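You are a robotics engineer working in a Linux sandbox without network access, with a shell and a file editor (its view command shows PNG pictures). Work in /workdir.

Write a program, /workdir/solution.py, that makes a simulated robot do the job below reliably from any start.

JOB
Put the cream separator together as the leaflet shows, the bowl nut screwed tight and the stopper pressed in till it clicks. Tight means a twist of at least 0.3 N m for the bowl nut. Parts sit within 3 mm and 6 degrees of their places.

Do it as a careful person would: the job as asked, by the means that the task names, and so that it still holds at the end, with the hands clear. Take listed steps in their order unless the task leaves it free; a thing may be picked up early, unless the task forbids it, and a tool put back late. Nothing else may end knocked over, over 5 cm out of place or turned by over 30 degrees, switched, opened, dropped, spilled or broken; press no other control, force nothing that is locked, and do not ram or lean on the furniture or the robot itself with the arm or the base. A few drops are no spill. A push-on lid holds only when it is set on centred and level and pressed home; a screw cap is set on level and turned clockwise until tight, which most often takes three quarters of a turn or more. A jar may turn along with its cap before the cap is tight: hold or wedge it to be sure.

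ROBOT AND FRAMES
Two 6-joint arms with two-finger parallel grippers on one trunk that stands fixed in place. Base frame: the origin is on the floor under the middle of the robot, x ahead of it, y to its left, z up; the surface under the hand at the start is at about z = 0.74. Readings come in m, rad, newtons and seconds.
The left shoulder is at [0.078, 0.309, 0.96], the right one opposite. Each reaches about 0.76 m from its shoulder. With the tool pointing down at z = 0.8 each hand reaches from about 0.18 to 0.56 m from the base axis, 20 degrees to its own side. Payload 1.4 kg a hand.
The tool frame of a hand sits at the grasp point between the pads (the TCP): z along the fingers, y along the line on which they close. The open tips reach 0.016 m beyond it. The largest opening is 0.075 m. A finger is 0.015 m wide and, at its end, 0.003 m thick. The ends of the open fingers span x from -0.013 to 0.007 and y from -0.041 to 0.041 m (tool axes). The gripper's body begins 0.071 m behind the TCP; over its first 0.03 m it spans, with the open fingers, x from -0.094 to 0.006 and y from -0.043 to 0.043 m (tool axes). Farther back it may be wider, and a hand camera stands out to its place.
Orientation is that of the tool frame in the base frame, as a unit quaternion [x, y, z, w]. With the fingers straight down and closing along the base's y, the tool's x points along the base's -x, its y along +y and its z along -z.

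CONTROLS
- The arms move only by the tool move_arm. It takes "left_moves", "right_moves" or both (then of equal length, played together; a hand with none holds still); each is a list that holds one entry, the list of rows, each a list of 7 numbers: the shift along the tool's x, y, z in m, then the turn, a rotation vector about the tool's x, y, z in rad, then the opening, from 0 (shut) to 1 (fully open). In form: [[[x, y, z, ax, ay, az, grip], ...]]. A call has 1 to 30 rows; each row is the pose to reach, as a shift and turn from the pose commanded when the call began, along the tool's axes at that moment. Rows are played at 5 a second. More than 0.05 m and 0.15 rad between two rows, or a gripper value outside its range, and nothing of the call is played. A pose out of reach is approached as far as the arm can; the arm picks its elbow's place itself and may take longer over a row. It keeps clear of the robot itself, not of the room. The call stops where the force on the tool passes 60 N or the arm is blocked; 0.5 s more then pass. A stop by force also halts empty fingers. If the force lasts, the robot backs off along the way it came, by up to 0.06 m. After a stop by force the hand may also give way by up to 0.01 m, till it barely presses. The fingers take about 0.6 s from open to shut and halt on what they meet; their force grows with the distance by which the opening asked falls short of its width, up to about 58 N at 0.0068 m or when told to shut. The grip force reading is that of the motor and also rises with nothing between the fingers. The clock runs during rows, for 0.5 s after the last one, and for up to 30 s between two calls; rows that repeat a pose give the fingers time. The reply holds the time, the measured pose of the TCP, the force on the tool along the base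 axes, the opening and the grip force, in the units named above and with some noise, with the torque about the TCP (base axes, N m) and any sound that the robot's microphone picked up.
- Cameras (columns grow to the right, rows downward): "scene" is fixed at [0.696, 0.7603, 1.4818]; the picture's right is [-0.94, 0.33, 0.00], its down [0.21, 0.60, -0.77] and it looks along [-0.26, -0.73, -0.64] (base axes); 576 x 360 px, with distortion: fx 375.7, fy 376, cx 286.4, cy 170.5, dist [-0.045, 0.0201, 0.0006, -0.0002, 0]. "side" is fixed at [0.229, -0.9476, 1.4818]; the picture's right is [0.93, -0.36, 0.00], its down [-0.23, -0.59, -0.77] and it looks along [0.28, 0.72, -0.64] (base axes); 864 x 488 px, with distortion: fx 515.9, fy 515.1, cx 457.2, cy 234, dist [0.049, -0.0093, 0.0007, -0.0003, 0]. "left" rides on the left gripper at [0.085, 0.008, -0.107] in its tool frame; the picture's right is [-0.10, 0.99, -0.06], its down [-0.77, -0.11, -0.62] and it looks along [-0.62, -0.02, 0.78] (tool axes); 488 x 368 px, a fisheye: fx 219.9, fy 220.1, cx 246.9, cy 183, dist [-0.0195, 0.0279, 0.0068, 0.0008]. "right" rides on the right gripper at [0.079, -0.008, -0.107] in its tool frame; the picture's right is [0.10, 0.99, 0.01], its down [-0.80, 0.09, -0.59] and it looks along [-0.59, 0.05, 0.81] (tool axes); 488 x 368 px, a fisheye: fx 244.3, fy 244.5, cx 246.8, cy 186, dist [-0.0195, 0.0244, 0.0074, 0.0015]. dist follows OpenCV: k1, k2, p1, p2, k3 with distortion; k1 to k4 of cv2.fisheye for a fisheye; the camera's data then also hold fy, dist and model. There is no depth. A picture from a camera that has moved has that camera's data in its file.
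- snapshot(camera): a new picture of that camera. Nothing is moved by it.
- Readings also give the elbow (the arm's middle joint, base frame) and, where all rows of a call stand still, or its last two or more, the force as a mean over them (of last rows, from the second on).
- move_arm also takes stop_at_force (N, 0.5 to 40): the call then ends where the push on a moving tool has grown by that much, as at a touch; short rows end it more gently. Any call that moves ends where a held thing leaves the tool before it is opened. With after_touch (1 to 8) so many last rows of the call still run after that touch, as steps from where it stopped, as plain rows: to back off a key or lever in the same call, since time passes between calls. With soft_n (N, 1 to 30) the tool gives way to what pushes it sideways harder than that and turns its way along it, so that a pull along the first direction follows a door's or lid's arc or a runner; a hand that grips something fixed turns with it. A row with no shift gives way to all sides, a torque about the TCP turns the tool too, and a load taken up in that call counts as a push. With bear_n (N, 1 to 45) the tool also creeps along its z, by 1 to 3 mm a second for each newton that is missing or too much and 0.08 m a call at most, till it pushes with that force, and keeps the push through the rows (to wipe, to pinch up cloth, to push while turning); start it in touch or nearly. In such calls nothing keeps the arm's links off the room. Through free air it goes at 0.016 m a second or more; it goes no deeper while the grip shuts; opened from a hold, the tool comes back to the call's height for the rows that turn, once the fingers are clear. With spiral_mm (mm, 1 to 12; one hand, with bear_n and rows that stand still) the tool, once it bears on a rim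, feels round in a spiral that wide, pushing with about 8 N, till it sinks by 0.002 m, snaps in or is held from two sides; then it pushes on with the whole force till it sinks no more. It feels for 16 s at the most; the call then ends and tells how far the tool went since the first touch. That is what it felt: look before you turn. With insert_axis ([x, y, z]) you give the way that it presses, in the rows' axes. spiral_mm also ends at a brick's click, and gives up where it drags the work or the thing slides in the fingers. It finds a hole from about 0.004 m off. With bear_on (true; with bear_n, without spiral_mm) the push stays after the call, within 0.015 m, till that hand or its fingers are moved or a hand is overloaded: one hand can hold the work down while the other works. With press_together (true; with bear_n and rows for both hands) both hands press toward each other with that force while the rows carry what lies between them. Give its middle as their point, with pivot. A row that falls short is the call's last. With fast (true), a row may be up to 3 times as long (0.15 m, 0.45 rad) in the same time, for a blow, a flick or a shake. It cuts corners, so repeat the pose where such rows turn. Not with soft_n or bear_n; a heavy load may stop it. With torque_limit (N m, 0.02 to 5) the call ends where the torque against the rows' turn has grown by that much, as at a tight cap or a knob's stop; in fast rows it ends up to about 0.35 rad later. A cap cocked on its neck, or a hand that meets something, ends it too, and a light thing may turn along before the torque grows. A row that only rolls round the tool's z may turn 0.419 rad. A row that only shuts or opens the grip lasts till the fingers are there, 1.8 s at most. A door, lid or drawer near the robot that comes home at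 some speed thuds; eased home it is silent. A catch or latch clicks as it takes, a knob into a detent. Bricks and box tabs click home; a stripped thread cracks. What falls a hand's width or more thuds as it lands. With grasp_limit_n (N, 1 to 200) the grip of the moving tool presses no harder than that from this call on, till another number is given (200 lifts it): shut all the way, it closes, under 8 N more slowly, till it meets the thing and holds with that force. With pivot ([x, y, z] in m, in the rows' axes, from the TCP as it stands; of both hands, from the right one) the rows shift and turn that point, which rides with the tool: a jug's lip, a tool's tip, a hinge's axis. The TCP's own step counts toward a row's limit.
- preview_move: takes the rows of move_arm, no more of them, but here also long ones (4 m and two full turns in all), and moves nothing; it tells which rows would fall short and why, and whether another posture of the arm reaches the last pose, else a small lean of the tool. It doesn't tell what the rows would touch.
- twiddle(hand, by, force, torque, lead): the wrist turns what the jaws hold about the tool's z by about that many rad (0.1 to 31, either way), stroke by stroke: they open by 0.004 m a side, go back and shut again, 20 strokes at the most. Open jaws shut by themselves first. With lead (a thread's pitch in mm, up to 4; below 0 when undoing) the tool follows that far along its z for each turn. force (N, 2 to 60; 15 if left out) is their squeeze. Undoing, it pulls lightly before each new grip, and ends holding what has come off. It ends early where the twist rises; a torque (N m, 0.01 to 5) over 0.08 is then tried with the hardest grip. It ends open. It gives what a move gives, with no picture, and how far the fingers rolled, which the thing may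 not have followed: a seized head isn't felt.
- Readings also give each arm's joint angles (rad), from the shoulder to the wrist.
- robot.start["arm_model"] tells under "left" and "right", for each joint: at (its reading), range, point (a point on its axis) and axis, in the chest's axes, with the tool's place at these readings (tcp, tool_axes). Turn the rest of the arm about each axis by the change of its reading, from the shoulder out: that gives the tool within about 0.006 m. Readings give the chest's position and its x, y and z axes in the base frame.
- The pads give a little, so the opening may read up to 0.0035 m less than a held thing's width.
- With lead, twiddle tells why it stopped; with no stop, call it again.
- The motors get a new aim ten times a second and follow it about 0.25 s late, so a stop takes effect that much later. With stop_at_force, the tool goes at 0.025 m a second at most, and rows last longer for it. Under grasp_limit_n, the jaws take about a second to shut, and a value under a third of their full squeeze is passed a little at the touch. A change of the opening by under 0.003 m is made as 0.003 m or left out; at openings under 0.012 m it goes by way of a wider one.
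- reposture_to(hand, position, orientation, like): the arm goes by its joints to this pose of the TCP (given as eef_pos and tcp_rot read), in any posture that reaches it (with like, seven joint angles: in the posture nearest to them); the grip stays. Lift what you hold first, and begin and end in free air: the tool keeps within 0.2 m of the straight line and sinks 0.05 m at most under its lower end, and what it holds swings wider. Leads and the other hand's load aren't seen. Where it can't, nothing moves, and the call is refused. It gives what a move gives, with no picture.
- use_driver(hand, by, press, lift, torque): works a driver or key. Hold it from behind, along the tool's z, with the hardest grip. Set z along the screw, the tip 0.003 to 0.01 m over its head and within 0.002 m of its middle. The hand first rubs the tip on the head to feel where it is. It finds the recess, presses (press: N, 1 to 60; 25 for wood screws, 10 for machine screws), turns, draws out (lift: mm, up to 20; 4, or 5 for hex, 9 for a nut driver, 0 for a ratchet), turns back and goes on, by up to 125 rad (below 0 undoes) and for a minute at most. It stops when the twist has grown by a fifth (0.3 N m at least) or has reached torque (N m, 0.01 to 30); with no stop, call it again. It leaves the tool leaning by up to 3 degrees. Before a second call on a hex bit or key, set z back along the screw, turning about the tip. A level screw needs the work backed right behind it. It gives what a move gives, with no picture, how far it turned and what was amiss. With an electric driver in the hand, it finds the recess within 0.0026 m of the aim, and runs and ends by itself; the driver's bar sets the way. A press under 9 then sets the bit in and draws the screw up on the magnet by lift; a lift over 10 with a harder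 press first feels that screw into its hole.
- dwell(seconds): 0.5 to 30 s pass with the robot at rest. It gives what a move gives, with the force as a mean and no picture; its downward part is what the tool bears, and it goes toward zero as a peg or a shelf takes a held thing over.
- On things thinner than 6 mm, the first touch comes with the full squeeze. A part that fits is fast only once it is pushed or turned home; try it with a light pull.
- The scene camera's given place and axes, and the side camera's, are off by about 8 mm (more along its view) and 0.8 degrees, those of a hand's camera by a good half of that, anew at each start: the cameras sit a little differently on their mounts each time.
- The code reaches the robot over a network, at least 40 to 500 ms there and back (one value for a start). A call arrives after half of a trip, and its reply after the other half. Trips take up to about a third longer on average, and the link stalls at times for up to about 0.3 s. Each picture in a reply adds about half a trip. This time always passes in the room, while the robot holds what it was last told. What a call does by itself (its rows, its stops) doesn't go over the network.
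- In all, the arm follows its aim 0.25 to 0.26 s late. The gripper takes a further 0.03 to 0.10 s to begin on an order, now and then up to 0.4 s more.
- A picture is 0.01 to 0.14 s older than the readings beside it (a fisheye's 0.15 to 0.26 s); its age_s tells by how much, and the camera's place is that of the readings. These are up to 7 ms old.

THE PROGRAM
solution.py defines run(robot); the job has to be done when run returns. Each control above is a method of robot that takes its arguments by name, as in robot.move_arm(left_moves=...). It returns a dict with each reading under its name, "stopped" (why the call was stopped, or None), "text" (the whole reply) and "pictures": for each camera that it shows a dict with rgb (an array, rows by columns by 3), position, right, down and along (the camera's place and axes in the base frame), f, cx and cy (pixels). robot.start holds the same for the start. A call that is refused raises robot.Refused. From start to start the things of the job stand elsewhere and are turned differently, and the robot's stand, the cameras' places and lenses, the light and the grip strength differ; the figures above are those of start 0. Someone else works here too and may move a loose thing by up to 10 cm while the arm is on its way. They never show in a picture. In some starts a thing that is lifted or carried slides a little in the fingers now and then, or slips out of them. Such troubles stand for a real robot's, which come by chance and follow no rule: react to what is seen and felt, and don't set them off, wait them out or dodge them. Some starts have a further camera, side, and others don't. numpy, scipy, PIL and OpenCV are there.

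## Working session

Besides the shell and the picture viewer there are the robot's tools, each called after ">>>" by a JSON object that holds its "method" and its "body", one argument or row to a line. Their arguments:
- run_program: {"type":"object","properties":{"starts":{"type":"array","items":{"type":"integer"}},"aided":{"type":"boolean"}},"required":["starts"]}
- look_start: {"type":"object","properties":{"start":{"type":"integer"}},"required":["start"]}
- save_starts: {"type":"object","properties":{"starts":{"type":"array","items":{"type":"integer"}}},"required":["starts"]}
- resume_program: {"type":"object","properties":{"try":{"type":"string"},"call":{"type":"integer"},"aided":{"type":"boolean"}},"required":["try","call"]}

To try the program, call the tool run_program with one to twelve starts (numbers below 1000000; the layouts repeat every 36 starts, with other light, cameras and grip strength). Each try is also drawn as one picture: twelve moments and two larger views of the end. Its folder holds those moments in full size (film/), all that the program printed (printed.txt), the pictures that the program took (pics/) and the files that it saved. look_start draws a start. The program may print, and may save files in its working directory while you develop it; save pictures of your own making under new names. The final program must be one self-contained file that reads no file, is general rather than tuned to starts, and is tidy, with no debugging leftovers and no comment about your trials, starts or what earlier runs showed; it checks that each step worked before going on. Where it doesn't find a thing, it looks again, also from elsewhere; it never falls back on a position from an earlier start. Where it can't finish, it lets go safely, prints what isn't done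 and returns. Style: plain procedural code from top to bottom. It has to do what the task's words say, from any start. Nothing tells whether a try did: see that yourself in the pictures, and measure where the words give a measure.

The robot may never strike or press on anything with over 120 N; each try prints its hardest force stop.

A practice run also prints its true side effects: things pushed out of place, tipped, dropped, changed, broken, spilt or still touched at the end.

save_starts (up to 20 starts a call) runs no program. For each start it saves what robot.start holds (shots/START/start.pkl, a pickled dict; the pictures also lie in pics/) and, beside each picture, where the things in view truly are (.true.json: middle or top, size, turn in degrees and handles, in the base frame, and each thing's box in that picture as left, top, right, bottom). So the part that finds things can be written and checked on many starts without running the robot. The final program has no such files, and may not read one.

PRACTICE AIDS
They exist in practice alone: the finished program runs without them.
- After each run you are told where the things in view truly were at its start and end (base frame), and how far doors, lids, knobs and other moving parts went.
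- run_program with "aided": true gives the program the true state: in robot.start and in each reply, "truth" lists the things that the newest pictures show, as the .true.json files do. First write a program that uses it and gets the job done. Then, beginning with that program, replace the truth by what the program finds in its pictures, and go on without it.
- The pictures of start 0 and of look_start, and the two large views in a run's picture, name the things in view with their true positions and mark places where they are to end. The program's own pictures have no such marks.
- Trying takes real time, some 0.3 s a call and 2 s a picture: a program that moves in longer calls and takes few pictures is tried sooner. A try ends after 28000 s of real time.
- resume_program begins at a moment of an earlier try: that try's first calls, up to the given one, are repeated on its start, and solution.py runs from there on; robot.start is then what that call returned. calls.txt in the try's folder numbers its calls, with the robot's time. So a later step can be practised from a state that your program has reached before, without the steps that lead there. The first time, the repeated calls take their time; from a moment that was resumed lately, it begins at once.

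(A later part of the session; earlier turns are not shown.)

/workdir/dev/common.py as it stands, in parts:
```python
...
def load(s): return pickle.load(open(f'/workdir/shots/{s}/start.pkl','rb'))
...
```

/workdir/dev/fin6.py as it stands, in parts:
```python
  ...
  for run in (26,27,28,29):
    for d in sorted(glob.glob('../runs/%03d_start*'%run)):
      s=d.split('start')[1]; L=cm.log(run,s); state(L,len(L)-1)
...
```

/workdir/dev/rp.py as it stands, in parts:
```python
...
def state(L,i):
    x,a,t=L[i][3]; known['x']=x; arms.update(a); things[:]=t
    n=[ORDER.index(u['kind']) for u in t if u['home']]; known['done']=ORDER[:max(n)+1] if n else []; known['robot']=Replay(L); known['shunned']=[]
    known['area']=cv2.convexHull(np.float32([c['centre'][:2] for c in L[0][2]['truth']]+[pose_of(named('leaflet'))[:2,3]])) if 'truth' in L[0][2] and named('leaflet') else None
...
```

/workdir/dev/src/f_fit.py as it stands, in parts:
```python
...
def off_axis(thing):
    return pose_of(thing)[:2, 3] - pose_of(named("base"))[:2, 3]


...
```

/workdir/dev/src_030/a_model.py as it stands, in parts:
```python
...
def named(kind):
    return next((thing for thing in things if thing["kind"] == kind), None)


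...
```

```bash
cd /workdir/dev; cmp ../solution.py final_033.py && echo same; cat > ends.py <<'E'
# ends.py run: last film frame of each try
import sys,glob,cv2,numpy as np
T=[]
for d in sorted(glob.glob('../runs/%03d_start*'%int(sys.argv[1]))):
    im=cv2.imread(d+'/film.png')[600:1000,:640]; im=cv2.resize(im,(480,300),interpolation=cv2.INTER_AREA)
    cv2.putText(im,d.split('start')[1],(5,22),0,.8,(255,255,255),2); T.append(im)
while len(T)%3: T.append(0*T[0])
cv2.imwrite('../pics/ends.png',np.vstack([np.hstack(T[i:i+3]) for i in range(0,len(T),3)]))
E
python ends.py 33; cat > trail.py <<'E'
# trail.py run start: camera places of the program's pictures
import sys,glob,json
d='../runs/%03d_start%s'%(int(sys.argv[1]),sys.argv[2]); a,b=int(sys.argv[3]),int(sys.argv[4]); t={int(l.split()[0]):l.split()[1] for l in open(d+'/calls.txt') if l[0].isdigit()}
for f in sorted(glob.glob(d+'/pics/*_right.json'),key=lambda f:int(f.split('/')[-1].split('_')[0])):
    n=int(f.split('/')[-1].split('_')[0])
    if a<=n<=b: print('%d:%s'%(n,','.join('%.0f'%(v*100) for v in json.load(open(f))['position'])),end=' ')
print()
E
python trail.py 33 224 300 800; python trail.py 33 229 60 800
```

```text
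same
314:46,-29,109 335:46,-27,99 346:46,-27,99 364:46,-27,99 377:46,-27,99 381:35,4,86 384:35,4,82 389:35,4,85 392:46,-10,96 409:46,-10,97 432:44,-27,103 442:44,-27,103 447:33,-12,86 450:33,-12,83 454:33,-12,87 457:46,-10,101 473:46,-11,96 477:30,-13,82 481:31,-13,78 486:31,-13,82 489:53,-17,95 502:58,-18,95 512:57,-18,94 523:57,-18,94 531:57,-18,94 540:57,-18,94 548:57,-18,94 556:57,-18,94 565:58,-18,94 574:58,-18,94 582:58,-18,94 591:58,-18,94 599:57,-18,94 608:58,-18,93 619:58,-18,93 629:57,-18,93 642:57,-18,93 654:58,-18,93 662:57,-18,93 671:58,-18,93 692:47,-12,96 696:46,-11,95 700:45,-11,94 721:58,-18,93 736:52,-17,96 740:32,-23,87 778:22,-22,111 781:32,-38,110 784:16,-12,110 787:22,2,103 790:30,-20,110 794:41,-16,106 797:39,-26,109 800:42,-34,108 
61:30,-18,109 64:41,-15,107 68:42,-30,106 72:42,-35,108 75:38,-37,108 79:24,-28,109 84:32,-29,92 88:32,-29,87 135:21,-26,109 139:23,-41,111 142:14,-7,109 146:19,3,103 149:27,-18,110 152:36,-13,108 157:44,-29,107 160:39,-38,107 163:38,-37,108 167:22,-25,108 171:35,-18,91 174:35,-18,86 178:35,-18,89 182:43,-22,100 201:38,-17,102 224:45,-39,101 237:45,-39,101 255:45,-39,101 267:45,-39,101 285:45,-39,101 294:45,-39,101 306:45,-39,101 323:45,-39,101 334:45,-39,101 342:45,-39,101 347:26,4,90 352:26,4,86 356:26,4,88 359:37,-17,101 374:37,-16,101 381:33,-6,90 384:33,-6,86 389:33,-6,89 392:37,-17,101 409:37,-17,100 430:34,-32,103 442:34,-32,103 447:23,-24,90 450:23,-24,88 454:23,-25,91 457:37,-17,106 474:37,-17,102 478:55,-18,81 481:55,-19,78 485:55,-19,81 489:40,-24,96 503:54,-24,96 511:54,-24,95 521:54,-24,95 528:54,-24,95 536:54,-24,95 543:54,-24,95 550:53,-24,95 559:53,-24,95 567:53,-24,95 576:53,-24,94 584:54,-24,95 600:51,-25,97 621:34,-36,101 633:34,-36,101 639:41,-35,96 643:32,-40,87 646:32,-40,84 650:32,-40,87 655:40,-23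,104 671:40,-22,102 679:40,-40,98 700:29,-25,107 710:29,-25,107 716:40,-40,98 719:40,-31,86 722:40,-30,83 726:40,-30,87 729:36,-17,106 741:36,-17,105 749:40,-40,98 752:40,-46,93 756:40,-45,86 759:40,-46,83 765:39,-45,86 769:36,-18,106 782:37,-17,108 789:37,-42,97 794:27,10,91 797:27,10,87 
```

View /workdir/pics/ends.png

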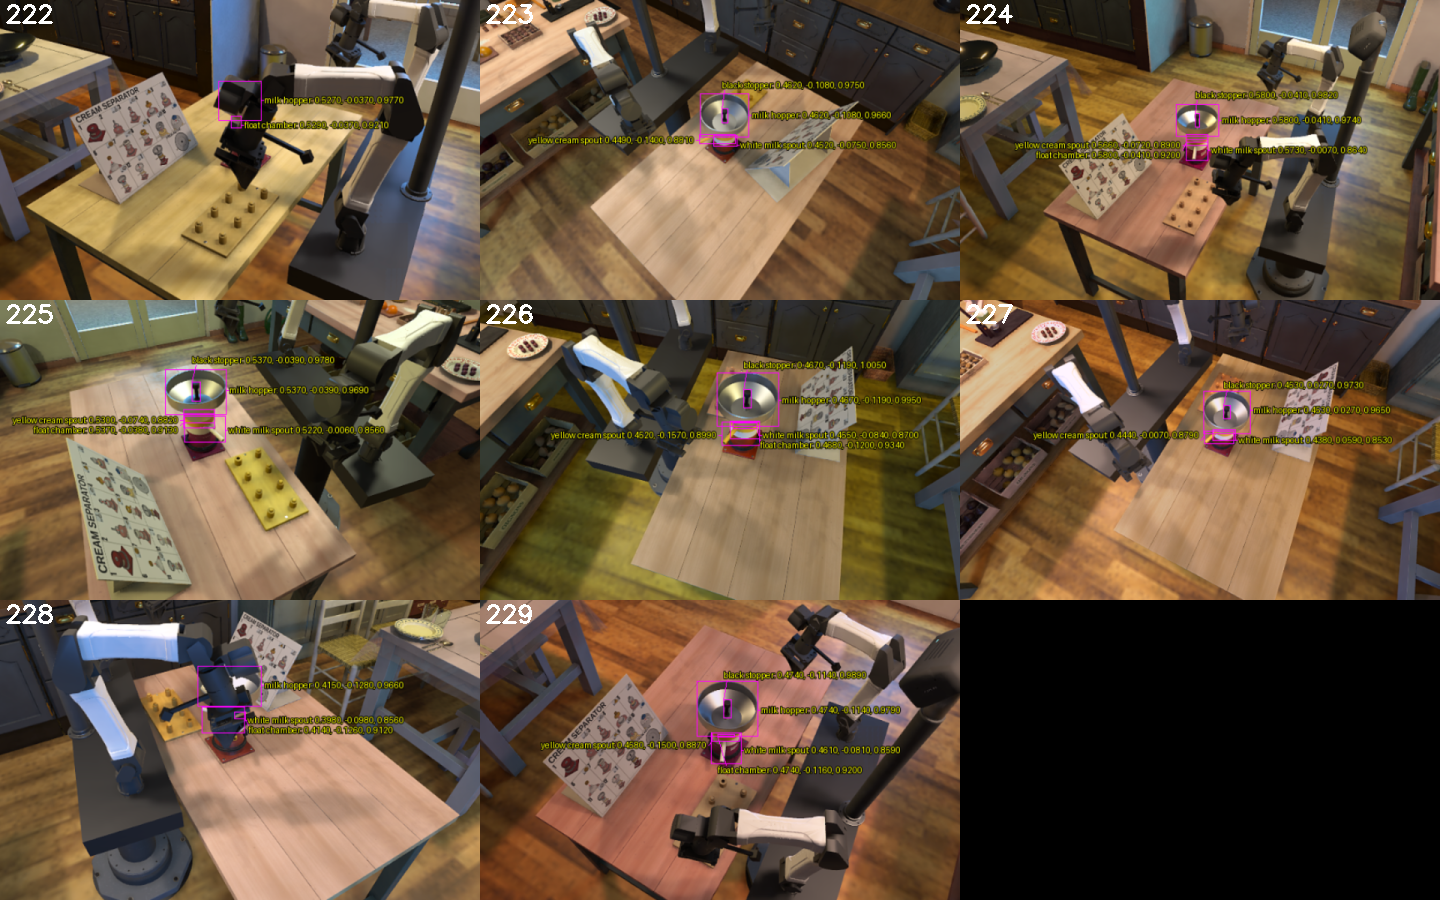

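```bash
cd /workdir/dev; cat > mos.py <<'E'
# mos.py run start:pic ...
import sys,glob,cv2,numpy as np
T=[]
for a in sys.argv[2:]:
    s,n=a.split(':'); F=sorted(glob.glob('../runs/%03d_start%s/pics/*.png'%(int(sys.argv[1]),s)),key=lambda f:int(f.split('/')[-1].split('_')[0]))
    if n[-1] in 'lr': F=[f for f in F if {'l':'_left','r':'_right'}[n[-1]] in f]; n=n[:-1]
    n=int(n); f=F[n] if n<0 else min(F,key=lambda f:abs(int(f.split('/')[-1].split('_')[0])-n))
    im=np.ascontiguousarray(cv2.resize(cv2.imread(f),(400,300))[::-1,::-1]); cv2.putText(im,s+' '+f.split('/')[-1][:-4],(5,20),0,.6,(0,255,255),2); T.append(im)
while len(T)%4: T.append(0*T[0])
cv2.imwrite('../pics/mos.png',np.vstack([np.hstack(T[i:i+4]) for i in range(0,len(T),4)]))
E
ls ../runs/033_start227/pics | grep png | sort -n | tail -42 | tr '\n' ' '; python mos.py 33 223:-1l 223:-6l 227:-1l 227:-22 224:671 224:692 224:700 224:740 229:84 229:88 229:167 229:171
```

```text
636_left.png 640_left.png 645_left.png 648_left.png 653_right.png 664_left.png 665_right.png 668_left.png 671_right.png 674_right.png 677_right.png 680_right.png 684_right.png 687_right.png 692_left.png 701_right.png 702_left.png 705_left.png 708_right.png 711_left.png 714_left.png 721_left.png 724_left.png 729_right.png 740_left.png 741_right.png 744_left.png 747_left.png 757_left.png 758_right.png 761_left.png 765_left.png 769_right.png 772_right.png 775_left.png 778_left.png 797_left.png 798_right.png 801_left.png 804_left.png 807_right.png 810_right.png 
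```

View /workdir/pics/mos.png

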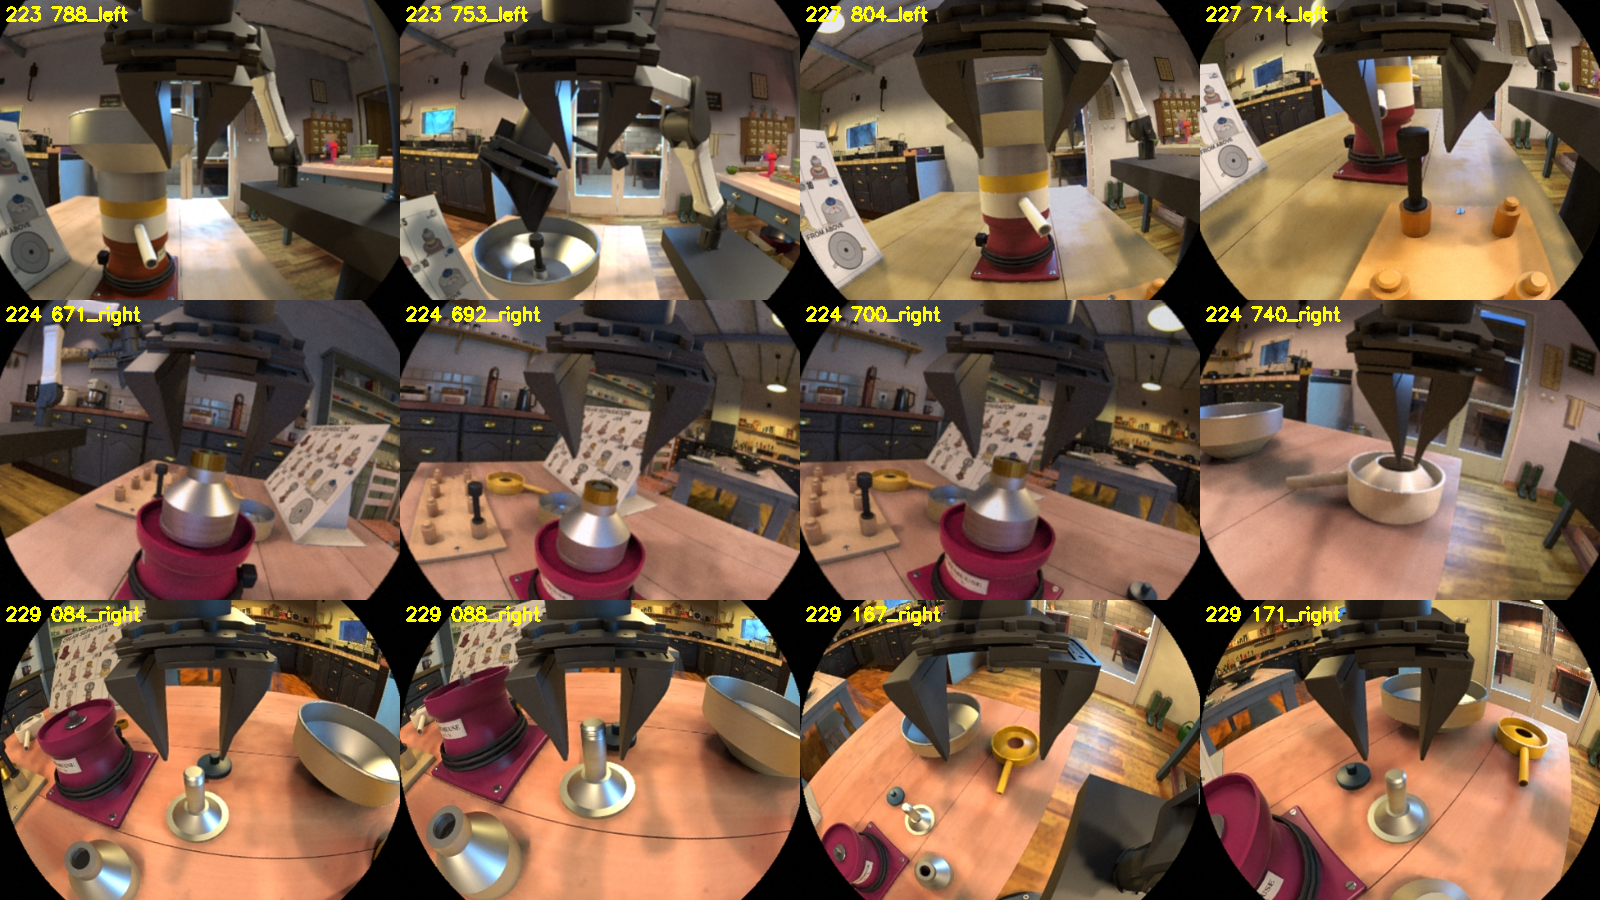

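```bash
cd /workdir/dev; python mos.py 33 223:365r 223:385l 223:430r 223:450r 227:385l 227:440r 227:664l 227:665r
```

```text
(no output)
```

View /workdir/pics/mos.png

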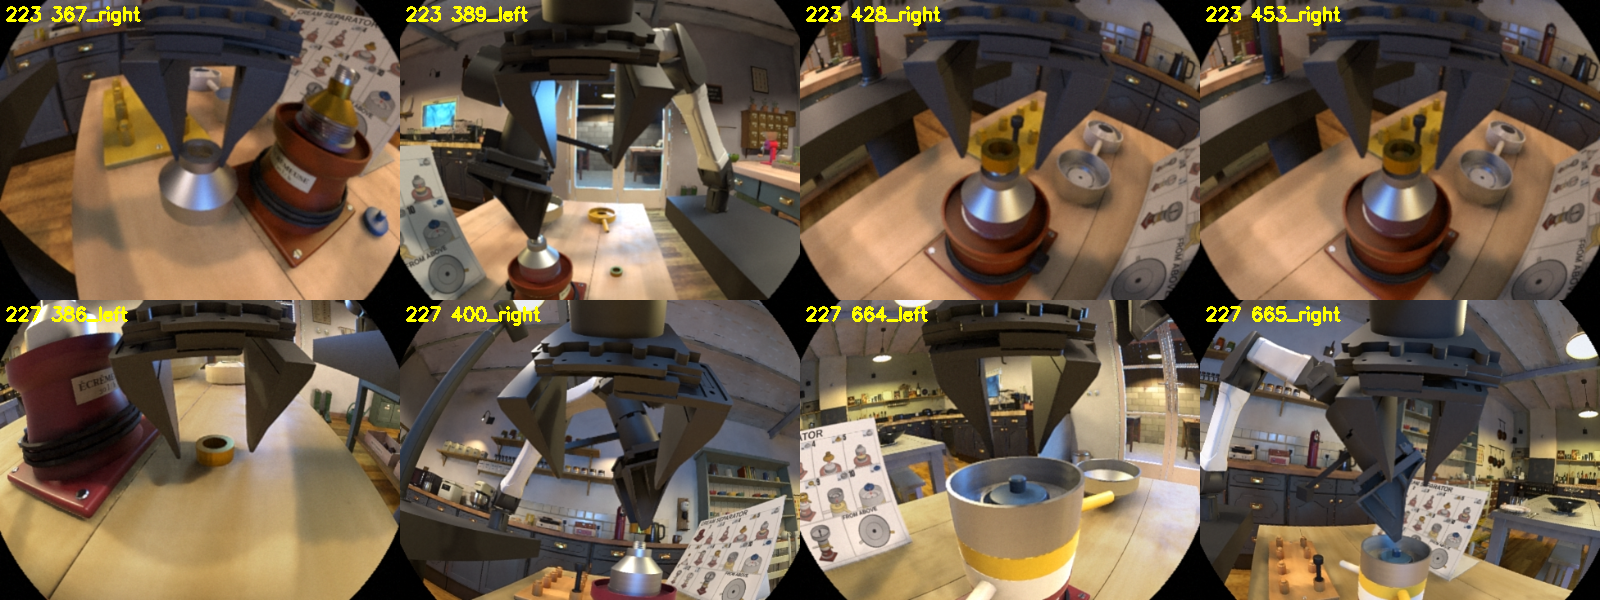

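>>> {"method": "run_program", "body": {
  "starts": [266,267,268,269,273,275,278,279]
}}

```text
start 266: the program ran to its end; ended at 1187 s after 684 calls; force stops 0; side effects: none; picture: runs/034_start266/film.png
truly, at the start (base frame, m): bowl spindle middle [0.472, -0.2, 0.768], turned -54.0 degrees; cone disc middle [0.314, 0.369, 0.769], turned -95.0 degrees; cone disc middle [0.307, 0.292, 0.769], turned -95.0 degrees; cone disc middle [0.3, 0.215, 0.769], turned -95.0 degrees; cone disc middle [0.293, 0.138, 0.769], turned -95.0 degrees; cone disc middle [0.394, 0.362, 0.769], turned -95.0 degrees; cone disc middle [0.388, 0.285, 0.769], turned -95.0 degrees; brass top disc middle [0.381, 0.208, 0.775], turned -95.0 degrees; bowl hood middle [0.328, -0.168, 0.761], turned -125.0 degrees; white milk spout middle [0.553, 0.306, 0.759], turned -110.0 degrees; yellow cream spout middle [0.244, -0.422, 0.75], turned 62.0 degrees; float chamber middle [0.587, 0.073, 0.758], turned 78.0 degrees; blue float middle [0.6, -0.136, 0.747], turned 163.0 degrees; milk hopper middle [0.444, -0.464, 0.775], turned 25.0 degrees; bowl nut middle [0.324, 0.043, 0.741], turned 75.0 degrees; black stopper middle [0.374, 0.131, 0.799], turned -95.0 degrees
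truly, at the end (base frame, m): bowl spindle middle [0.439, -0.035, 0.863], turned -12.0 degrees; cone disc middle [0.438, -0.035, 0.85], turned -58.0 degrees; cone disc middle [0.438, -0.035, 0.853], turned -48.0 degrees; cone disc middle [0.439, -0.035, 0.856], turned -25.0 degrees; cone disc middle [0.439, -0.035, 0.858], turned -55.0 degrees; cone disc middle [0.438, -0.035, 0.844], turned -180.0 degrees; cone disc middle [0.438, -0.035, 0.847], turned -99.0 degrees; brass top disc middle [0.439, -0.034, 0.868], turned -98.0 degrees; bowl hood middle [0.438, -0.035, 0.86], turned -172.0 degrees; white milk spout middle [0.429, -0.001, 0.853], turned 105.0 degrees; yellow cream spout middle [0.423, -0.067, 0.879], turned -114.0 degrees; float chamber middle [0.438, -0.034, 0.91], turned 59.0 degrees; blue float middle [0.438, -0.035, 0.918], turned -173.0 degrees; milk hopper middle [0.439, -0.035, 0.966], turned 86.0 degrees; bowl nut middle [0.439, -0.035, 0.892], turned 162.0 degrees; black stopper middle [0.439, -0.035, 0.974], turned -67.0 degrees
The separator is put together.

start 267: the program ran to its end; ended at 1664 s after 856 calls; force stops 0; side effects: none; picture: runs/034_start267/film.png
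truly, at the start (base frame, m): bowl spindle middle [0.36, -0.25, 0.777], turned 75.0 degrees; cone disc middle [0.268, 0.324, 0.777], turned -91.0 degrees; cone disc middle [0.267, 0.247, 0.777], turned -91.0 degrees; cone disc middle [0.266, 0.17, 0.777], turned -91.0 degrees; cone disc middle [0.264, 0.093, 0.777], turned -91.0 degrees; cone disc middle [0.349, 0.323, 0.777], turned -91.0 degrees; cone disc middle [0.348, 0.246, 0.777], turned -91.0 degrees; brass top disc middle [0.346, 0.169, 0.784], turned -91.0 degrees; bowl hood middle [0.249, -0.197, 0.77], turned 117.0 degrees; white milk spout middle [0.327, -0.52, 0.767], turned -90.0 degrees; yellow cream spout middle [0.507, 0.394, 0.759], turned 42.0 degrees; float chamber middle [0.515, 0.104, 0.766], turned 95.0 degrees; blue float middle [0.559, 0.009, 0.756], turned -119.0 degrees; milk hopper middle [0.596, -0.363, 0.783], turned 89.0 degrees; bowl nut middle [0.288, -0.043, 0.75], turned -57.0 degrees; black stopper middle [0.345, 0.092, 0.807], turned -91.0 degrees
truly, at the end (base frame, m): bowl spindle middle [0.422, -0.069, 0.871], turned 171.0 degrees; cone disc middle [0.423, -0.069, 0.858], turned -59.0 degrees; cone disc middle [0.423, -0.069, 0.861], turned -133.0 degrees; cone disc middle [0.423, -0.068, 0.864], turned -120.0 degrees; cone disc middle [0.423, -0.069, 0.867], turned 161.0 degrees; cone disc middle [0.423, -0.069, 0.852], turned -89.0 degrees; cone disc middle [0.423, -0.069, 0.855], turned 159.0 degrees; brass top disc middle [0.423, -0.068, 0.876], turned -70.0 degrees; bowl hood middle [0.423, -0.069, 0.869], turned -146.0 degrees; white milk spout middle [0.411, -0.034, 0.861], turned 110.0 degrees; yellow cream spout middle [0.41, -0.101, 0.887], turned -109.0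 degrees; float chamber middle [0.422, -0.069, 0.918], turned 73.0 degrees; blue float middle [0.421, -0.069, 0.926], turned -133.0 degrees; milk hopper middle [0.422, -0.068, 0.974], turned 134.0 degrees; bowl nut middle [0.422, -0.069, 0.9], turned 29.0 degrees; black stopper middle [0.422, -0.068, 0.982], turned -106.0 degrees
A step failed: the right arm was stopped in row 7 (right hand): the held thing left the tool.
The separator is put together.

start 268: the program ran to its end; ended at 1366 s after 834 calls; force stops 0; side effects: none; picture: runs/034_start268/film.png
truly, at the start (base frame, m): bowl spindle middle [0.439, -0.213, 0.767], turned 18.0 degrees; cone disc middle [0.222, 0.321, 0.767], turned -84.0 degrees; cone disc middle [0.231, 0.244, 0.767], turned -84.0 degrees; cone disc middle [0.239, 0.167, 0.767], turned -84.0 degrees; cone disc middle [0.248, 0.091, 0.767], turned -84.0 degrees; cone disc middle [0.303, 0.33, 0.767], turned -84.0 degrees; cone disc middle [0.312, 0.253, 0.767], turned -84.0 degrees; brass top disc middle [0.32, 0.176, 0.773], turned -84.0 degrees; bowl hood middle [0.57, -0.14, 0.759], turned -57.0 degrees; white milk spout middle [0.439, 0.312, 0.757], turned -105.0 degrees; yellow cream spout middle [0.257, -0.285, 0.748], turned -143.0 degrees; float chamber middle [0.481, 0.136, 0.756], turned -120.0 degrees; blue float middle [0.515, -0.004, 0.745], turned 57.0 degrees; milk hopper middle [0.6, -0.443, 0.773], turned 4.0 degrees; bowl nut middle [0.249, -0.018, 0.739], turned -122.0 degrees; black stopper middle [0.329, 0.099, 0.797], turned -84.0 degrees
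truly, at the end (base frame, m): bowl spindle middle [0.425, -0.05, 0.861], turned -2.0 degrees; cone disc middle [0.425, -0.051, 0.854], turned 118.0 degrees; cone disc middle [0.425, -0.051, 0.851], turned -152.0 degrees; cone disc middle [0.425, -0.05, 0.848], turned -157.0 degrees; cone disc middle [0.425, -0.05, 0.845], turned -54.0 degrees; cone disc middle [0.425, -0.05, 0.842], turned -38.0 degrees; brass top disc middle [0.425, -0.051, 0.866], turned -45.0 degrees; bowl hood middle [0.425, -0.051, 0.859], turned -104.0 degrees; white milk spout middle [0.41, -0.018, 0.852], turned 116.0 degrees; yellow cream spout middle [0.417, -0.084, 0.878], turned -104.0 degrees; float chamber middle [0.424, -0.05, 0.909], turned -160.0 degrees; blue float middle [0.424, -0.049, 0.916], turned 108.0 degrees; milk hopper middle [0.424, -0.05, 0.964], turned 52.0 degrees; bowl nut middle [0.425, -0.05, 0.89], turned 96.0 degrees; black stopper middle [0.424, -0.05, 0.973], turned -41.0 degrees
A step failed: the right arm was stopped in row 7 (right hand): the held thing left the tool.
A step failed: the milk spout is not where it was.
The separator is put together.

start 269: the program ran to its end; ended at 1226 s after 759 calls; force stops 0; side effects: none; picture: runs/034_start269/film.png
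truly, at the start (base frame, m): bowl spindle middle [0.343, -0.077, 0.778], turned -136.0 degrees; cone disc middle [0.317, 0.4, 0.778], turned -90.0 degrees; cone disc middle [0.317, 0.322, 0.778], turned -90.0 degrees; cone disc middle [0.317, 0.244, 0.778], turned -90.0 degrees; cone disc middle [0.317, 0.166, 0.778], turned -90.0 degrees; cone disc middle [0.399, 0.4, 0.778], turned -90.0 degrees; cone disc middle [0.399, 0.322, 0.778], turned -90.0 degrees; brass top disc middle [0.399, 0.244, 0.785], turned -90.0 degrees; bowl hood middle [0.523, -0.16, 0.771], turned 85.0 degrees; white milk spout middle [0.337, -0.368, 0.768], turned 45.0 degrees; yellow cream spout middle [0.533, 0.362, 0.759], turned 51.0 degrees; float chamber middle [0.543, 0.197, 0.767], turned 40.0 degrees; blue float middle [0.681, -0.133, 0.757], turned 82.0 degrees; milk hopper middle [0.554, -0.356, 0.784], turned -83.0 degrees; bowl nut middle [0.37, -0.16, 0.751], turned -116.0 degrees; black stopper middle [0.399, 0.166, 0.809], turned -90.0 degrees
truly, at the end (base frame, m): bowl spindle middle [0.478, 0.008, 0.874], turned 172.0 degrees; cone disc middle [0.478, 0.008, 0.869], turned 126.0 degrees; cone disc middle [0.478, 0.008, 0.863], turned 133.0 degrees; cone disc middle [0.478, 0.008, 0.866], turned 156.0 degrees; cone disc middle [0.478, 0.007, 0.86], turned -173.0 degrees; cone disc middle [0.478, 0.008, 0.858], turned -150.0 degrees; cone disc middle [0.478, 0.008, 0.855], turned -170.0 degrees; brass top disc middle [0.478, 0.007, 0.879], turned -119.0 degrees; bowl hood middle [0.477, 0.008, 0.871], turned 97.0 degrees; white milk spout middle [0.464, 0.041, 0.864], turned 110.0 degrees; yellow cream spout middle [0.465, -0.026, 0.89], turned -109.0 degrees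; float chamber middle [0.477, 0.007, 0.922], turned 16.0 degrees; blue float middle [0.478, 0.005, 0.929], turned 104.0 degrees; milk hopper middle [0.477, 0.007, 0.978], turned -37.0 degrees; bowl nut middle [0.478, 0.008, 0.903], turned -13.0 degrees; black stopper middle [0.477, 0.007, 0.987], turned -54.0 degrees
The separator is put together.

start 273: the program ran to its end; ended at 1376 s after 823 calls; force stops 0; side effects: none; picture: runs/034_start273/film.png
truly, at the start (base frame, m): bowl spindle middle [0.689, -0.236, 0.766], turned 80.0 degrees; cone disc middle [0.328, 0.324, 0.766], turned -85.0 degrees; cone disc middle [0.335, 0.246, 0.766], turned -85.0 degrees; cone disc middle [0.341, 0.169, 0.766], turned -85.0 degrees; cone disc middle [0.348, 0.092, 0.766], turned -85.0 degrees; cone disc middle [0.409, 0.33, 0.766], turned -85.0 degrees; cone disc middle [0.416, 0.253, 0.766], turned -85.0 degrees; brass top disc middle [0.422, 0.176, 0.773], turned -85.0 degrees; bowl hood middle [0.342, -0.18, 0.759], turned 7.0 degrees; white milk spout middle [0.428, -0.474, 0.756], turned 106.0 degrees; yellow cream spout middle [0.57, 0.406, 0.748], turned -72.0 degrees; float chamber middle [0.597, 0.117, 0.755], turned -73.0 degrees; blue float middle [0.413, -0.045, 0.745], turned 44.0 degrees; milk hopper middle [0.649, -0.423, 0.772], turned 18.0 degrees; bowl nut middle [0.526, -0.184, 0.739], turned 152.0 degrees; black stopper middle [0.429, 0.099, 0.796], turned -85.0 degrees
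truly, at the end (base frame, m): bowl spindle middle [0.522, -0.053, 0.861], turned 87.0 degrees; cone disc middle [0.521, -0.052, 0.856], turned -56.0 degrees; cone disc middle [0.521, -0.052, 0.854], turned -41.0 degrees; cone disc middle [0.522, -0.052, 0.851], turned 174.0 degrees; cone disc middle [0.522, -0.052, 0.848], turned -111.0 degrees; cone disc middle [0.522, -0.053, 0.845], turned 166.0 degrees; bowl hood middle [0.522, -0.052, 0.858], turned -91.0 degrees; white milk spout middle [0.506, -0.02, 0.851], turned 116.0 degrees; yellow cream spout middle [0.51, -0.085, 0.877], turned -106.0 degrees; float chamber middle [0.521, -0.051, 0.908], turned -79.0 degrees; blue float middle [0.521, -0.051, 0.916], turned 62.0 degrees; milk hopper middle [0.521, -0.051, 0.964], turned 52.0 degrees; bowl nut middle [0.522, -0.053, 0.89], turned 28.0 degrees; black stopper middle [0.521, -0.051, 0.973], turned -134.0 degrees
The separator is put together.

start 275: the program ran to its end; ended at 1881 s after 946 calls; force stops 0; side effects: none; picture: runs/034_start275/film.png
truly, at the start (base frame, m): bowl spindle middle [0.267, -0.172, 0.781], turned -53.0 degrees; cone disc middle [0.292, 0.35, 0.781], turned -92.0 degrees; cone disc middle [0.29, 0.274, 0.781], turned -92.0 degrees; cone disc middle [0.287, 0.198, 0.781], turned -92.0 degrees; cone disc middle [0.285, 0.122, 0.781], turned -92.0 degrees; cone disc middle [0.371, 0.348, 0.781], turned -92.0 degrees; cone disc middle [0.369, 0.272, 0.781], turned -92.0 degrees; brass top disc middle [0.367, 0.196, 0.788], turned -92.0 degrees; bowl hood middle [0.308, -0.068, 0.774], turned 72.0 degrees; white milk spout middle [0.521, 0.391, 0.771], turned -139.0 degrees; yellow cream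 spout middle [0.354, -0.448, 0.763], turned 52.0 degrees; float chamber middle [0.551, 0.1, 0.77], turned -61.0 degrees; blue float middle [0.365, -0.215, 0.76], turned -86.0 degrees; milk hopper middle [0.61, -0.335, 0.787], turned 104.0 degrees; bowl nut middle [0.267, -0.286, 0.754], turned 90.0 degrees; black stopper middle [0.365, 0.12, 0.811], turned -92.0 degrees
truly, at the end (base frame, m): bowl spindle middle [0.441, -0.043, 0.874], turned 84.0 degrees; cone disc middle [0.441, -0.043, 0.861], turned -45.0 degrees; cone disc middle [0.441, -0.043, 0.864], turned -45.0 degrees; cone disc middle [0.441, -0.042, 0.867], turned 158.0 degrees; cone disc middle [0.441, -0.043, 0.87], turned 156.0 degrees; cone disc middle [0.441, -0.043, 0.856], turned -106.0 degrees; cone disc middle [0.441, -0.043, 0.858], turned -92.0 degrees; brass top disc middle [0.441, -0.043, 0.879], turned -99.0 degrees; bowl hood middle [0.44, -0.044, 0.872], turned 60.0 degrees; white milk spout middle [0.429, -0.011, 0.865], turned 110.0 degrees; yellow cream spout middle [0.428, -0.076, 0.89], turned -111.0 degrees; float chamber middle [0.441, -0.043, 0.921], turned -79.0 degrees; blue float middle [0.441, -0.042, 0.928], turned -51.0 degrees; milk hopper middle [0.441, -0.044, 0.975], turned 142.0 degrees; bowl nut middle [0.441, -0.043, 0.903], turned 152.0 degrees; black stopper middle [0.441, -0.044, 0.984], turned -63.0 degrees
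A step failed: the nut is not where it was.
A step failed: the right arm was stopped in row 7 (right hand): the held thing left the tool.
The separator is put together.

start 278: the program ran to its end; ended at 1341 s after 798 calls; force stops 0; side effects: none; picture: runs/034_start278/film.png
truly, at the start (base frame, m): bowl spindle middle [0.336, -0.193, 0.767], turned 172.0 degrees; cone disc middle [0.333, 0.278, 0.768], turned -95.0 degrees; cone disc middle [0.326, 0.202, 0.768], turned -95.0 degrees; cone disc middle [0.32, 0.126, 0.768], turned -95.0 degrees; cone disc middle [0.313, 0.05, 0.768], turned -95.0 degrees; cone disc middle [0.413, 0.271, 0.768], turned -95.0 degrees; cone disc middle [0.406, 0.195, 0.768], turned -95.0 degrees; brass top disc middle [0.4, 0.119, 0.774], turned -95.0 degrees; bowl hood middle [0.631, -0.22, 0.76], turned 101.0 degrees; white milk spout middle [0.533, 0.236, 0.758], turned -148.0 degrees; yellow cream spout middle [0.235, -0.526, 0.749], turned 89.0 degrees; float chamber middle [0.581, -0.033, 0.757], turned -9.0 degrees; blue float middle [0.487, -0.303, 0.746], turned 42.0 degrees; milk hopper middle [0.576, -0.507, 0.773], turned 163.0 degrees; bowl nut middle [0.626, 0.098, 0.74], turned -85.0 degrees; black stopper middle [0.393, 0.043, 0.797], turned -95.0 degrees
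truly, at the end (base frame, m): bowl spindle middle [0.459, -0.124, 0.861], turned 167.0 degrees; cone disc middle [0.459, -0.124, 0.848], turned -71.0 degrees; cone disc middle [0.459, -0.124, 0.851], turned -56.0 degrees; cone disc middle [0.459, -0.124, 0.853], turned -139.0 degrees; cone disc middle [0.459, -0.124, 0.856], turned 139.0 degrees; cone disc middle [0.459, -0.124, 0.842], turned 153.0 degrees; cone disc middle [0.459, -0.124, 0.845], turned 153.0 degrees; brass top disc middle [0.459, -0.123, 0.865], turned -98.0 degrees; bowl hood middle [0.459, -0.123, 0.858], turned 2.0 degrees; white milk spout middle [0.451, -0.091, 0.851], turned 106.0 degrees; yellow cream spout middle [0.446, -0.155, 0.877], turned -114.0 degrees; float chamber middle [0.46, -0.124, 0.908], turned -45.0 degrees; blue float middle [0.459, -0.124, 0.915], turned 67.0 degrees; milk hopper middle [0.46, -0.124, 0.962], turned -150.0 degrees; bowl nut middle [0.459, -0.124, 0.889], turned -56.0 degrees; black stopper middle [0.46, -0.124, 0.971], turned -114.0 degrees
The separator is put together.

start 279: the program ran to its end; ended at 1450 s after 796 calls; force stops 0; side effects: none; picture: runs/034_start279/film.png
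truly, at the start (base frame, m): bowl spindle middle [0.426, -0.266, 0.776], turned -92.0 degrees; cone disc middle [0.315, 0.304, 0.776], turned -93.0 degrees; cone disc middle [0.311, 0.218, 0.776], turned -93.0 degrees; cone disc middle [0.307, 0.132, 0.776], turned -93.0 degrees; cone disc middle [0.302, 0.047, 0.776], turned -93.0 degrees; cone disc middle [0.405, 0.299, 0.776], turned -93.0 degrees; cone disc middle [0.401, 0.213, 0.776], turned -93.0 degrees; brass top disc middle [0.397, 0.128, 0.783], turned -93.0 degrees; bowl hood middle [0.259, -0.221, 0.768], turned -29.0 degrees; white milk spout middle [0.616, 0.321, 0.765], turned -127.0 degrees; yellow cream spout middle [0.294, -0.48, 0.755], turned 96.0 degrees; float chamber middle [0.51, 0.071, 0.764], turned -109.0 degrees; blue float middle [0.576, -0.161, 0.752], turned 141.0 degrees; milk hopper middle [0.56, -0.425, 0.783], turned 18.0 degrees; bowl nut middle [0.306, -0.311, 0.746], turned 151.0 degrees; black stopper middle [0.392, 0.042, 0.809], turned -93.0 degrees
truly, at the end (base frame, m): bowl spindle middle [0.459, -0.108, 0.881], turned -102.0 degrees; cone disc middle [0.459, -0.108, 0.866], turned 128.0 degrees; cone disc middle [0.459, -0.108, 0.869], turned 143.0 degrees; cone disc middle [0.459, -0.108, 0.873], turned -127.0 degrees; cone disc middle [0.459, -0.108, 0.876], turned -153.0 degrees; cone disc middle [0.459, -0.108, 0.86], turned -87.0 degrees; cone disc middle [0.459, -0.108, 0.863], turned -87.0 degrees; brass top disc middle [0.459, -0.108, 0.886], turned -146.0 degrees; bowl hood middle [0.46, -0.108, 0.878], turned -144.0 degrees; white milk spout middle [0.448, -0.07, 0.87], turned 110.0 degrees; yellow cream spout middle [0.446, -0.144, 0.899], turned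 -113.0 degrees; float chamber middle [0.46, -0.108, 0.933], turned -107.0 degrees; blue float middle [0.462, -0.109, 0.942], turned 108.0 degrees; milk hopper middle [0.461, -0.108, 0.995], turned 60.0 degrees; bowl nut middle [0.459, -0.108, 0.913], turned -148.0 degrees; black stopper middle [0.461, -0.108, 1.005], turned -66.0 degrees
The separator is put together.
```

```bash
cd /workdir/dev; cat > fl.py <<'E'
# float against chamber and axis through the last steps
exec(open('rp.py').read())
import re
R=[]
for run in (25,26,28,29,30):
  for d in sorted(glob.glob('../runs/%03d_start*'%run)):
    s=d.split('start')[1]
    try: L=cm.log(run,s); out=open(d+'/out.txt').read().split('\n')
    except Exception: continue
    H={l.split(' ',2)[2]:int(l.split()[0]) for l in out if ' HOME ' in l}
    if 'stopper' not in H: continue
    ax=np.mean([t['centre'][:2] for e in L[H['nut']:] if e[0]=='snapshot' for t in e[2].get('truth',[]) if any(w in t['name'] for w in('spindle','nut','cone','hood','brass'))],0)
    def tr(i,w):
        for e in L[:i][::-1]:
            if e[0]=='snapshot':
                for t in e[2].get('truth',[]):
                    if w in t['name']: return (np.array(t['centre'][:2])-ax)*1e3
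    state(L,H['float']+1); est=off_axis(named('float'))*1e3/.6
    row=[tr(i,w) for i in (H['float'],H['hopper'],H['stopper'],len(L)) for w in('blue','chamber')]
    rel=[l for l in out if 'released' in l and int(l.split()[0])==H['float']][0].split()
    R.append(row); print(run,s,'est %s,%s'%tuple(rel[3:5]),' | '.join('%4.1f,%4.1f c%4.1f,%4.1f'%(*row[k],*row[k+1]) for k in (0,2,4,6)))
R=np.array(R); print('float rms',np.sqrt((R[:,::2]**2).sum(2).mean(0)).round(2),'chamber',np.sqrt((R[:,1::2]**2).sum(2).mean(0)).round(2),'rel',np.sqrt(((R[:,::2]-R[:,1::2])**2).sum(2).mean(0)).round(2))
E
python fl.py
```

```text
26 112 est -0.8,-0.7  1.0, 0.3 c 2.0,-0.7 |  1.0, 2.3 c 3.0, 2.3 |  1.0, 2.3 c 3.0, 2.3 |  1.0, 2.3 c 2.0, 2.3
26 120 est -1.0,0.2 -1.1,-0.1 c 0.9,-0.1 | -1.1, 0.9 c 0.9,-0.1 | -2.1, 0.9 c-0.1, 0.9 | -2.1, 0.9 c-0.1, 0.9
26 121 est -0.5,0.4  0.4,-0.2 c 1.4,-1.2 |  0.4, 0.8 c 1.4,-0.2 |  0.4,-0.2 c 1.4,-0.2 |  0.4,-0.2 c 1.4,-0.2
26 122 est -0.5,-0.2 -0.6,-0.9 c 0.4,-0.9 | -0.6,-0.9 c 0.4,-0.9 | -0.6,-0.9 c 0.4,-0.9 | -0.6,-0.9 c 0.4,-0.9
26 123 est -0.1,-0.0  1.9,-2.2 c 1.9,-2.2 |  1.9,-1.2 c 1.9,-1.2 |  0.9,-2.2 c 0.9,-2.2 |  0.9,-2.2 c 0.9,-2.2
26 124 est 0.6,-1.3  0.1,-1.1 c 0.1,-1.1 |  0.1,-1.1 c-0.9,-0.1 |  0.1,-1.1 c-0.9,-0.1 |  0.1,-1.1 c-0.9,-0.1
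26 125 est 0.9,0.2  0.5,-0.1 c-0.5,-1.1 |  0.5,-0.1 c 0.5,-0.1 |  0.5,-0.1 c-0.5,-0.1 |  0.5,-0.1 c-0.5,-0.1
26 126 est 0.5,0.4  1.5, 0.5 c 1.5,-0.5 |  1.5, 0.5 c 1.5,-0.5 |  2.5,-0.5 c 3.5,-1.5 |  0.5,-0.5 c 1.5,-1.5
28 130 est 0.3,-0.5  1.6, 0.0 c 2.6, 1.0 |  1.6, 0.0 c 2.6, 1.0 |  3.6, 1.0 c 4.6, 2.0 |  0.6,-1.0 c 1.6, 1.0
28 134 est -0.5,-0.2  0.1, 0.0 c 0.1, 0.0 |  0.1, 0.0 c 0.1, 0.0 |  0.1, 0.0 c 0.1, 0.0 |  0.1, 0.0 c 0.1, 0.0
28 135 est 0.1,-0.0 -0.5,-0.1 c-0.5,-0.1 | -0.5, 0.9 c 0.5,-0.1 | -0.5, 0.9 c-0.5,-0.1 | -0.5, 0.9 c-0.5,-0.1
28 144 est -0.3,1.1 -1.0,-2.5 c-1.0,-4.5 |  1.0,-2.5 c 1.0,-3.5 | -0.0,-2.5 c-1.0,-4.5 |  1.0, 0.5 c-0.0,-0.5
28 162 est -0.2,-0.0 -0.9,-1.3 c 0.1,-1.3 |  0.1, 0.7 c 1.1, 0.7 |  0.1, 0.7 c 1.1, 0.7 | -0.9, 1.7 c-0.9, 1.7
28 163 est 0.7,0.1 -1.8,-0.1 c-1.8,-1.1 | -0.8,-0.1 c-1.8,-1.1 |  4.2, 2.9 c 3.2, 1.9 |  3.2, 1.9 c 1.2, 0.9
28 164 est -0.3,-0.3 -0.0, 1.9 c 1.0, 2.9 | -0.0, 1.9 c 1.0, 1.9 | -0.0, 1.9 c-0.0, 1.9 | -1.0,-0.1 c-0.0, 0.9
29 133 est 0.1,0.3  1.3, 1.8 c 1.3, 0.8 |  0.3, 1.8 c 0.3, 0.8 |  0.3, 1.8 c 0.3, 0.8 |  0.3, 1.8 c 0.3, 0.8
29 136 est 0.6,-0.5  1.0, 1.2 c 0.0, 1.2 |  2.0, 2.2 c 1.0, 3.2 |  2.0, 2.2 c 1.0, 3.2 |  0.0, 0.2 c 0.0, 0.2
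29 137 est 1.2,-0.3  3.7,-0.9 c 2.7, 0.1 |  3.7, 0.1 c 2.7, 1.1 |  2.7, 0.1 c 2.7, 1.1 |  2.7,-0.9 c 1.7,-0.9
29 138 est 1.0,0.2  3.3, 1.1 c 3.3, 0.1 |  3.3, 1.1 c 2.3, 0.1 |  2.3, 1.1 c 2.3, 0.1 |  1.3, 1.1 c 1.3, 0.1
29 139 est 0.2,-0.5  0.5, 1.7 c 0.5, 1.7 |  0.5, 1.7 c 0.5, 2.7 |  0.5, 1.7 c 0.5, 1.7 |  0.5, 1.7 c 0.5, 2.7
29 140 est -0.9,0.2 -1.0,-0.4 c 0.0,-0.4 | -1.0, 0.6 c 0.0, 0.6 | -1.0, 0.6 c 0.0,-0.4 |  0.0, 2.6 c 1.0, 2.6
29 141 est 0.4,-0.4  0.9, 1.9 c 0.9, 2.9 |  0.9, 1.9 c 1.9, 2.9 | -0.1,-0.1 c-0.1, 0.9 | -0.1, 0.9 c-0.1, 0.9
29 144 est 0.7,0.3 -3.1, 0.3 c-4.1,-0.7 | -2.1, 0.3 c-3.1, 0.3 | -2.1, 0.3 c-3.1, 0.3 | -0.1, 0.3 c-1.1, 0.3
30 142 est -0.3,0.5 -0.7, 2.0 c 0.3,-0.0 | -0.7, 2.0 c 0.3,-0.0 | -0.7, 2.0 c 0.3,-0.0 | -0.7, 2.0 c 0.3,-0.0
30 143 est -0.2,-0.2  0.1,-1.3 c 0.1,-1.3 |  0.1,-1.3 c 0.1,-1.3 | -0.9,-0.3 c-0.9,-0.3 | -0.9,-0.3 c-0.9,-0.3
30 145 est -0.4,-0.6  0.8,-2.3 c 1.8,-2.3 |  0.8,-0.3 c 1.8,-0.3 |  0.8,-0.3 c 1.8,-0.3 | -2.2,-0.3 c-1.2, 0.7
30 146 est 0.1,-0.6  0.0, 0.0 c 0.0, 0.0 |  0.0, 0.0 c 0.0, 0.0 |  0.0, 0.0 c-1.0, 1.0 | -1.0,-1.0 c-1.0, 0.0
30 147 est -1.0,-0.2 -1.8, 0.6 c-0.8, 0.6 | -1.8, 0.6 c-0.8, 0.6 |  0.2, 3.6 c 1.2, 1.6 |  5.2,-4.4 c 4.2,-2.4
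30 148 est 0.4,-0.0  0.8,-1.0 c 0.8,-2.0 |  1.8,-1.0 c 0.8,-2.0 |  0.8, 0.0 c-0.2, 0.0 |  0.8, 0.0 c-0.2, 0.0
30 173 est -0.3,-0.2  0.9, 0.2 c 0.9,-0.8 |  0.9, 0.2 c 0.9,-0.8 | -0.1, 0.2 c 0.9, 0.2 | -0.1, 0.2 c 0.9,-0.8
30 209 est -0.5,0.3  1.7,-1.6 c 2.7,-2.6 |  2.7, 1.4 c 2.7, 0.4 |  2.7, 1.4 c 2.7, 0.4 | -1.3, 0.4 c 0.7, 1.4
float rms [1.9  1.89 2.14 2.04] chamber [2.21 2.08 2.3  1.71] rel [1.16 1.23 1.28 1.32]
```

```bash
cd /workdir/dev; cat > surv.py <<'E'
# pictures just before each further survey
import sys,glob,json,numpy as np
for s in sys.argv[2:]:
    d='../runs/%03d_start%s'%(int(sys.argv[1]),s); F=sorted(glob.glob(d+'/pics/*_[lr]*t.json'),key=lambda f:int(f.split('/')[-1].split('_')[0]))
    P=[(f.split('/')[-1][:-5],json.load(open(f))['position']) for f in F]; o=[]; k=22
    while k<len(P)-12:
        if sum(p[1][2]>1.02 for p in P[k:k+14])>=13 and P[k][1][2]>1.02 and 'left' in P[k][0] and sum('left' in p[0] for p in P[k:k+8])==8: o.append([(p[0],[round(v*100) for v in p[1]]) for p in P[k-2:k]]); k+=18
        k+=1
    print(s,o)
E
python surv.py 34 266 267 268 269 273 275 278 279; python surv.py 33 224 229
```

```text
266 []
267 [[('088_right', [26, -29, 92]), ('091_right', [26, -29, 87])]]
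268 [[('335_right', [46, -18, 89]), ('338_right', [46, -18, 86])], [('585_left', [53, 23, 96]), ('588_left', [38, 25, 89])]]
269 []
273 []
275 [[('078_right', [39, -36, 108]), ('082_right', [24, -28, 109])], [('427_left', [28, 15, 105]), ('435_right', [35, -11, 101])], [('720_right', [43, -40, 90]), ('723_right', [43, -40, 87])]]
278 []
279 []
224 [[('086_right', [32, -12, 81]), ('092_right', [32, -12, 83])], [('737_left', [20, 36, 109]), ('740_right', [32, -23, 87])]]
229 [[('084_right', [32, -29, 92]), ('088_right', [32, -29, 87])]]
```

```bash
cd /workdir/dev; python ends.py 34; python trail.py 34 273 330 470; python mos.py 34 267:91r 268:338r 275:723r 273:395r 273:410r 273:425r 273:440r 273:380r; python - <<'E'
import cv2,numpy as np
a=cv2.imread('/workdir/pics/mos.png'); b=cv2.imread('/workdir/pics/ends.png')
cv2.imwrite('/workdir/pics/both.png',np.vstack([cv2.resize(a,(1280,480),interpolation=cv2.INTER_AREA),cv2.resize(b,(1280,800),interpolation=cv2.INTER_AREA)]))
E
```

```text
341:49,-32,100 359:49,-32,100 370:49,-32,100 374:35,-30,87 377:35,-31,84 382:35,-30,88 386:41,-12,102 402:41,-12,95 409:41,-12,97 415:40,-23,82 418:40,-22,79 424:40,-23,82 427:49,-18,97 443:54,-18,96 454:54,-18,96 461:54,-18,95 468:54,-18,95 
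```

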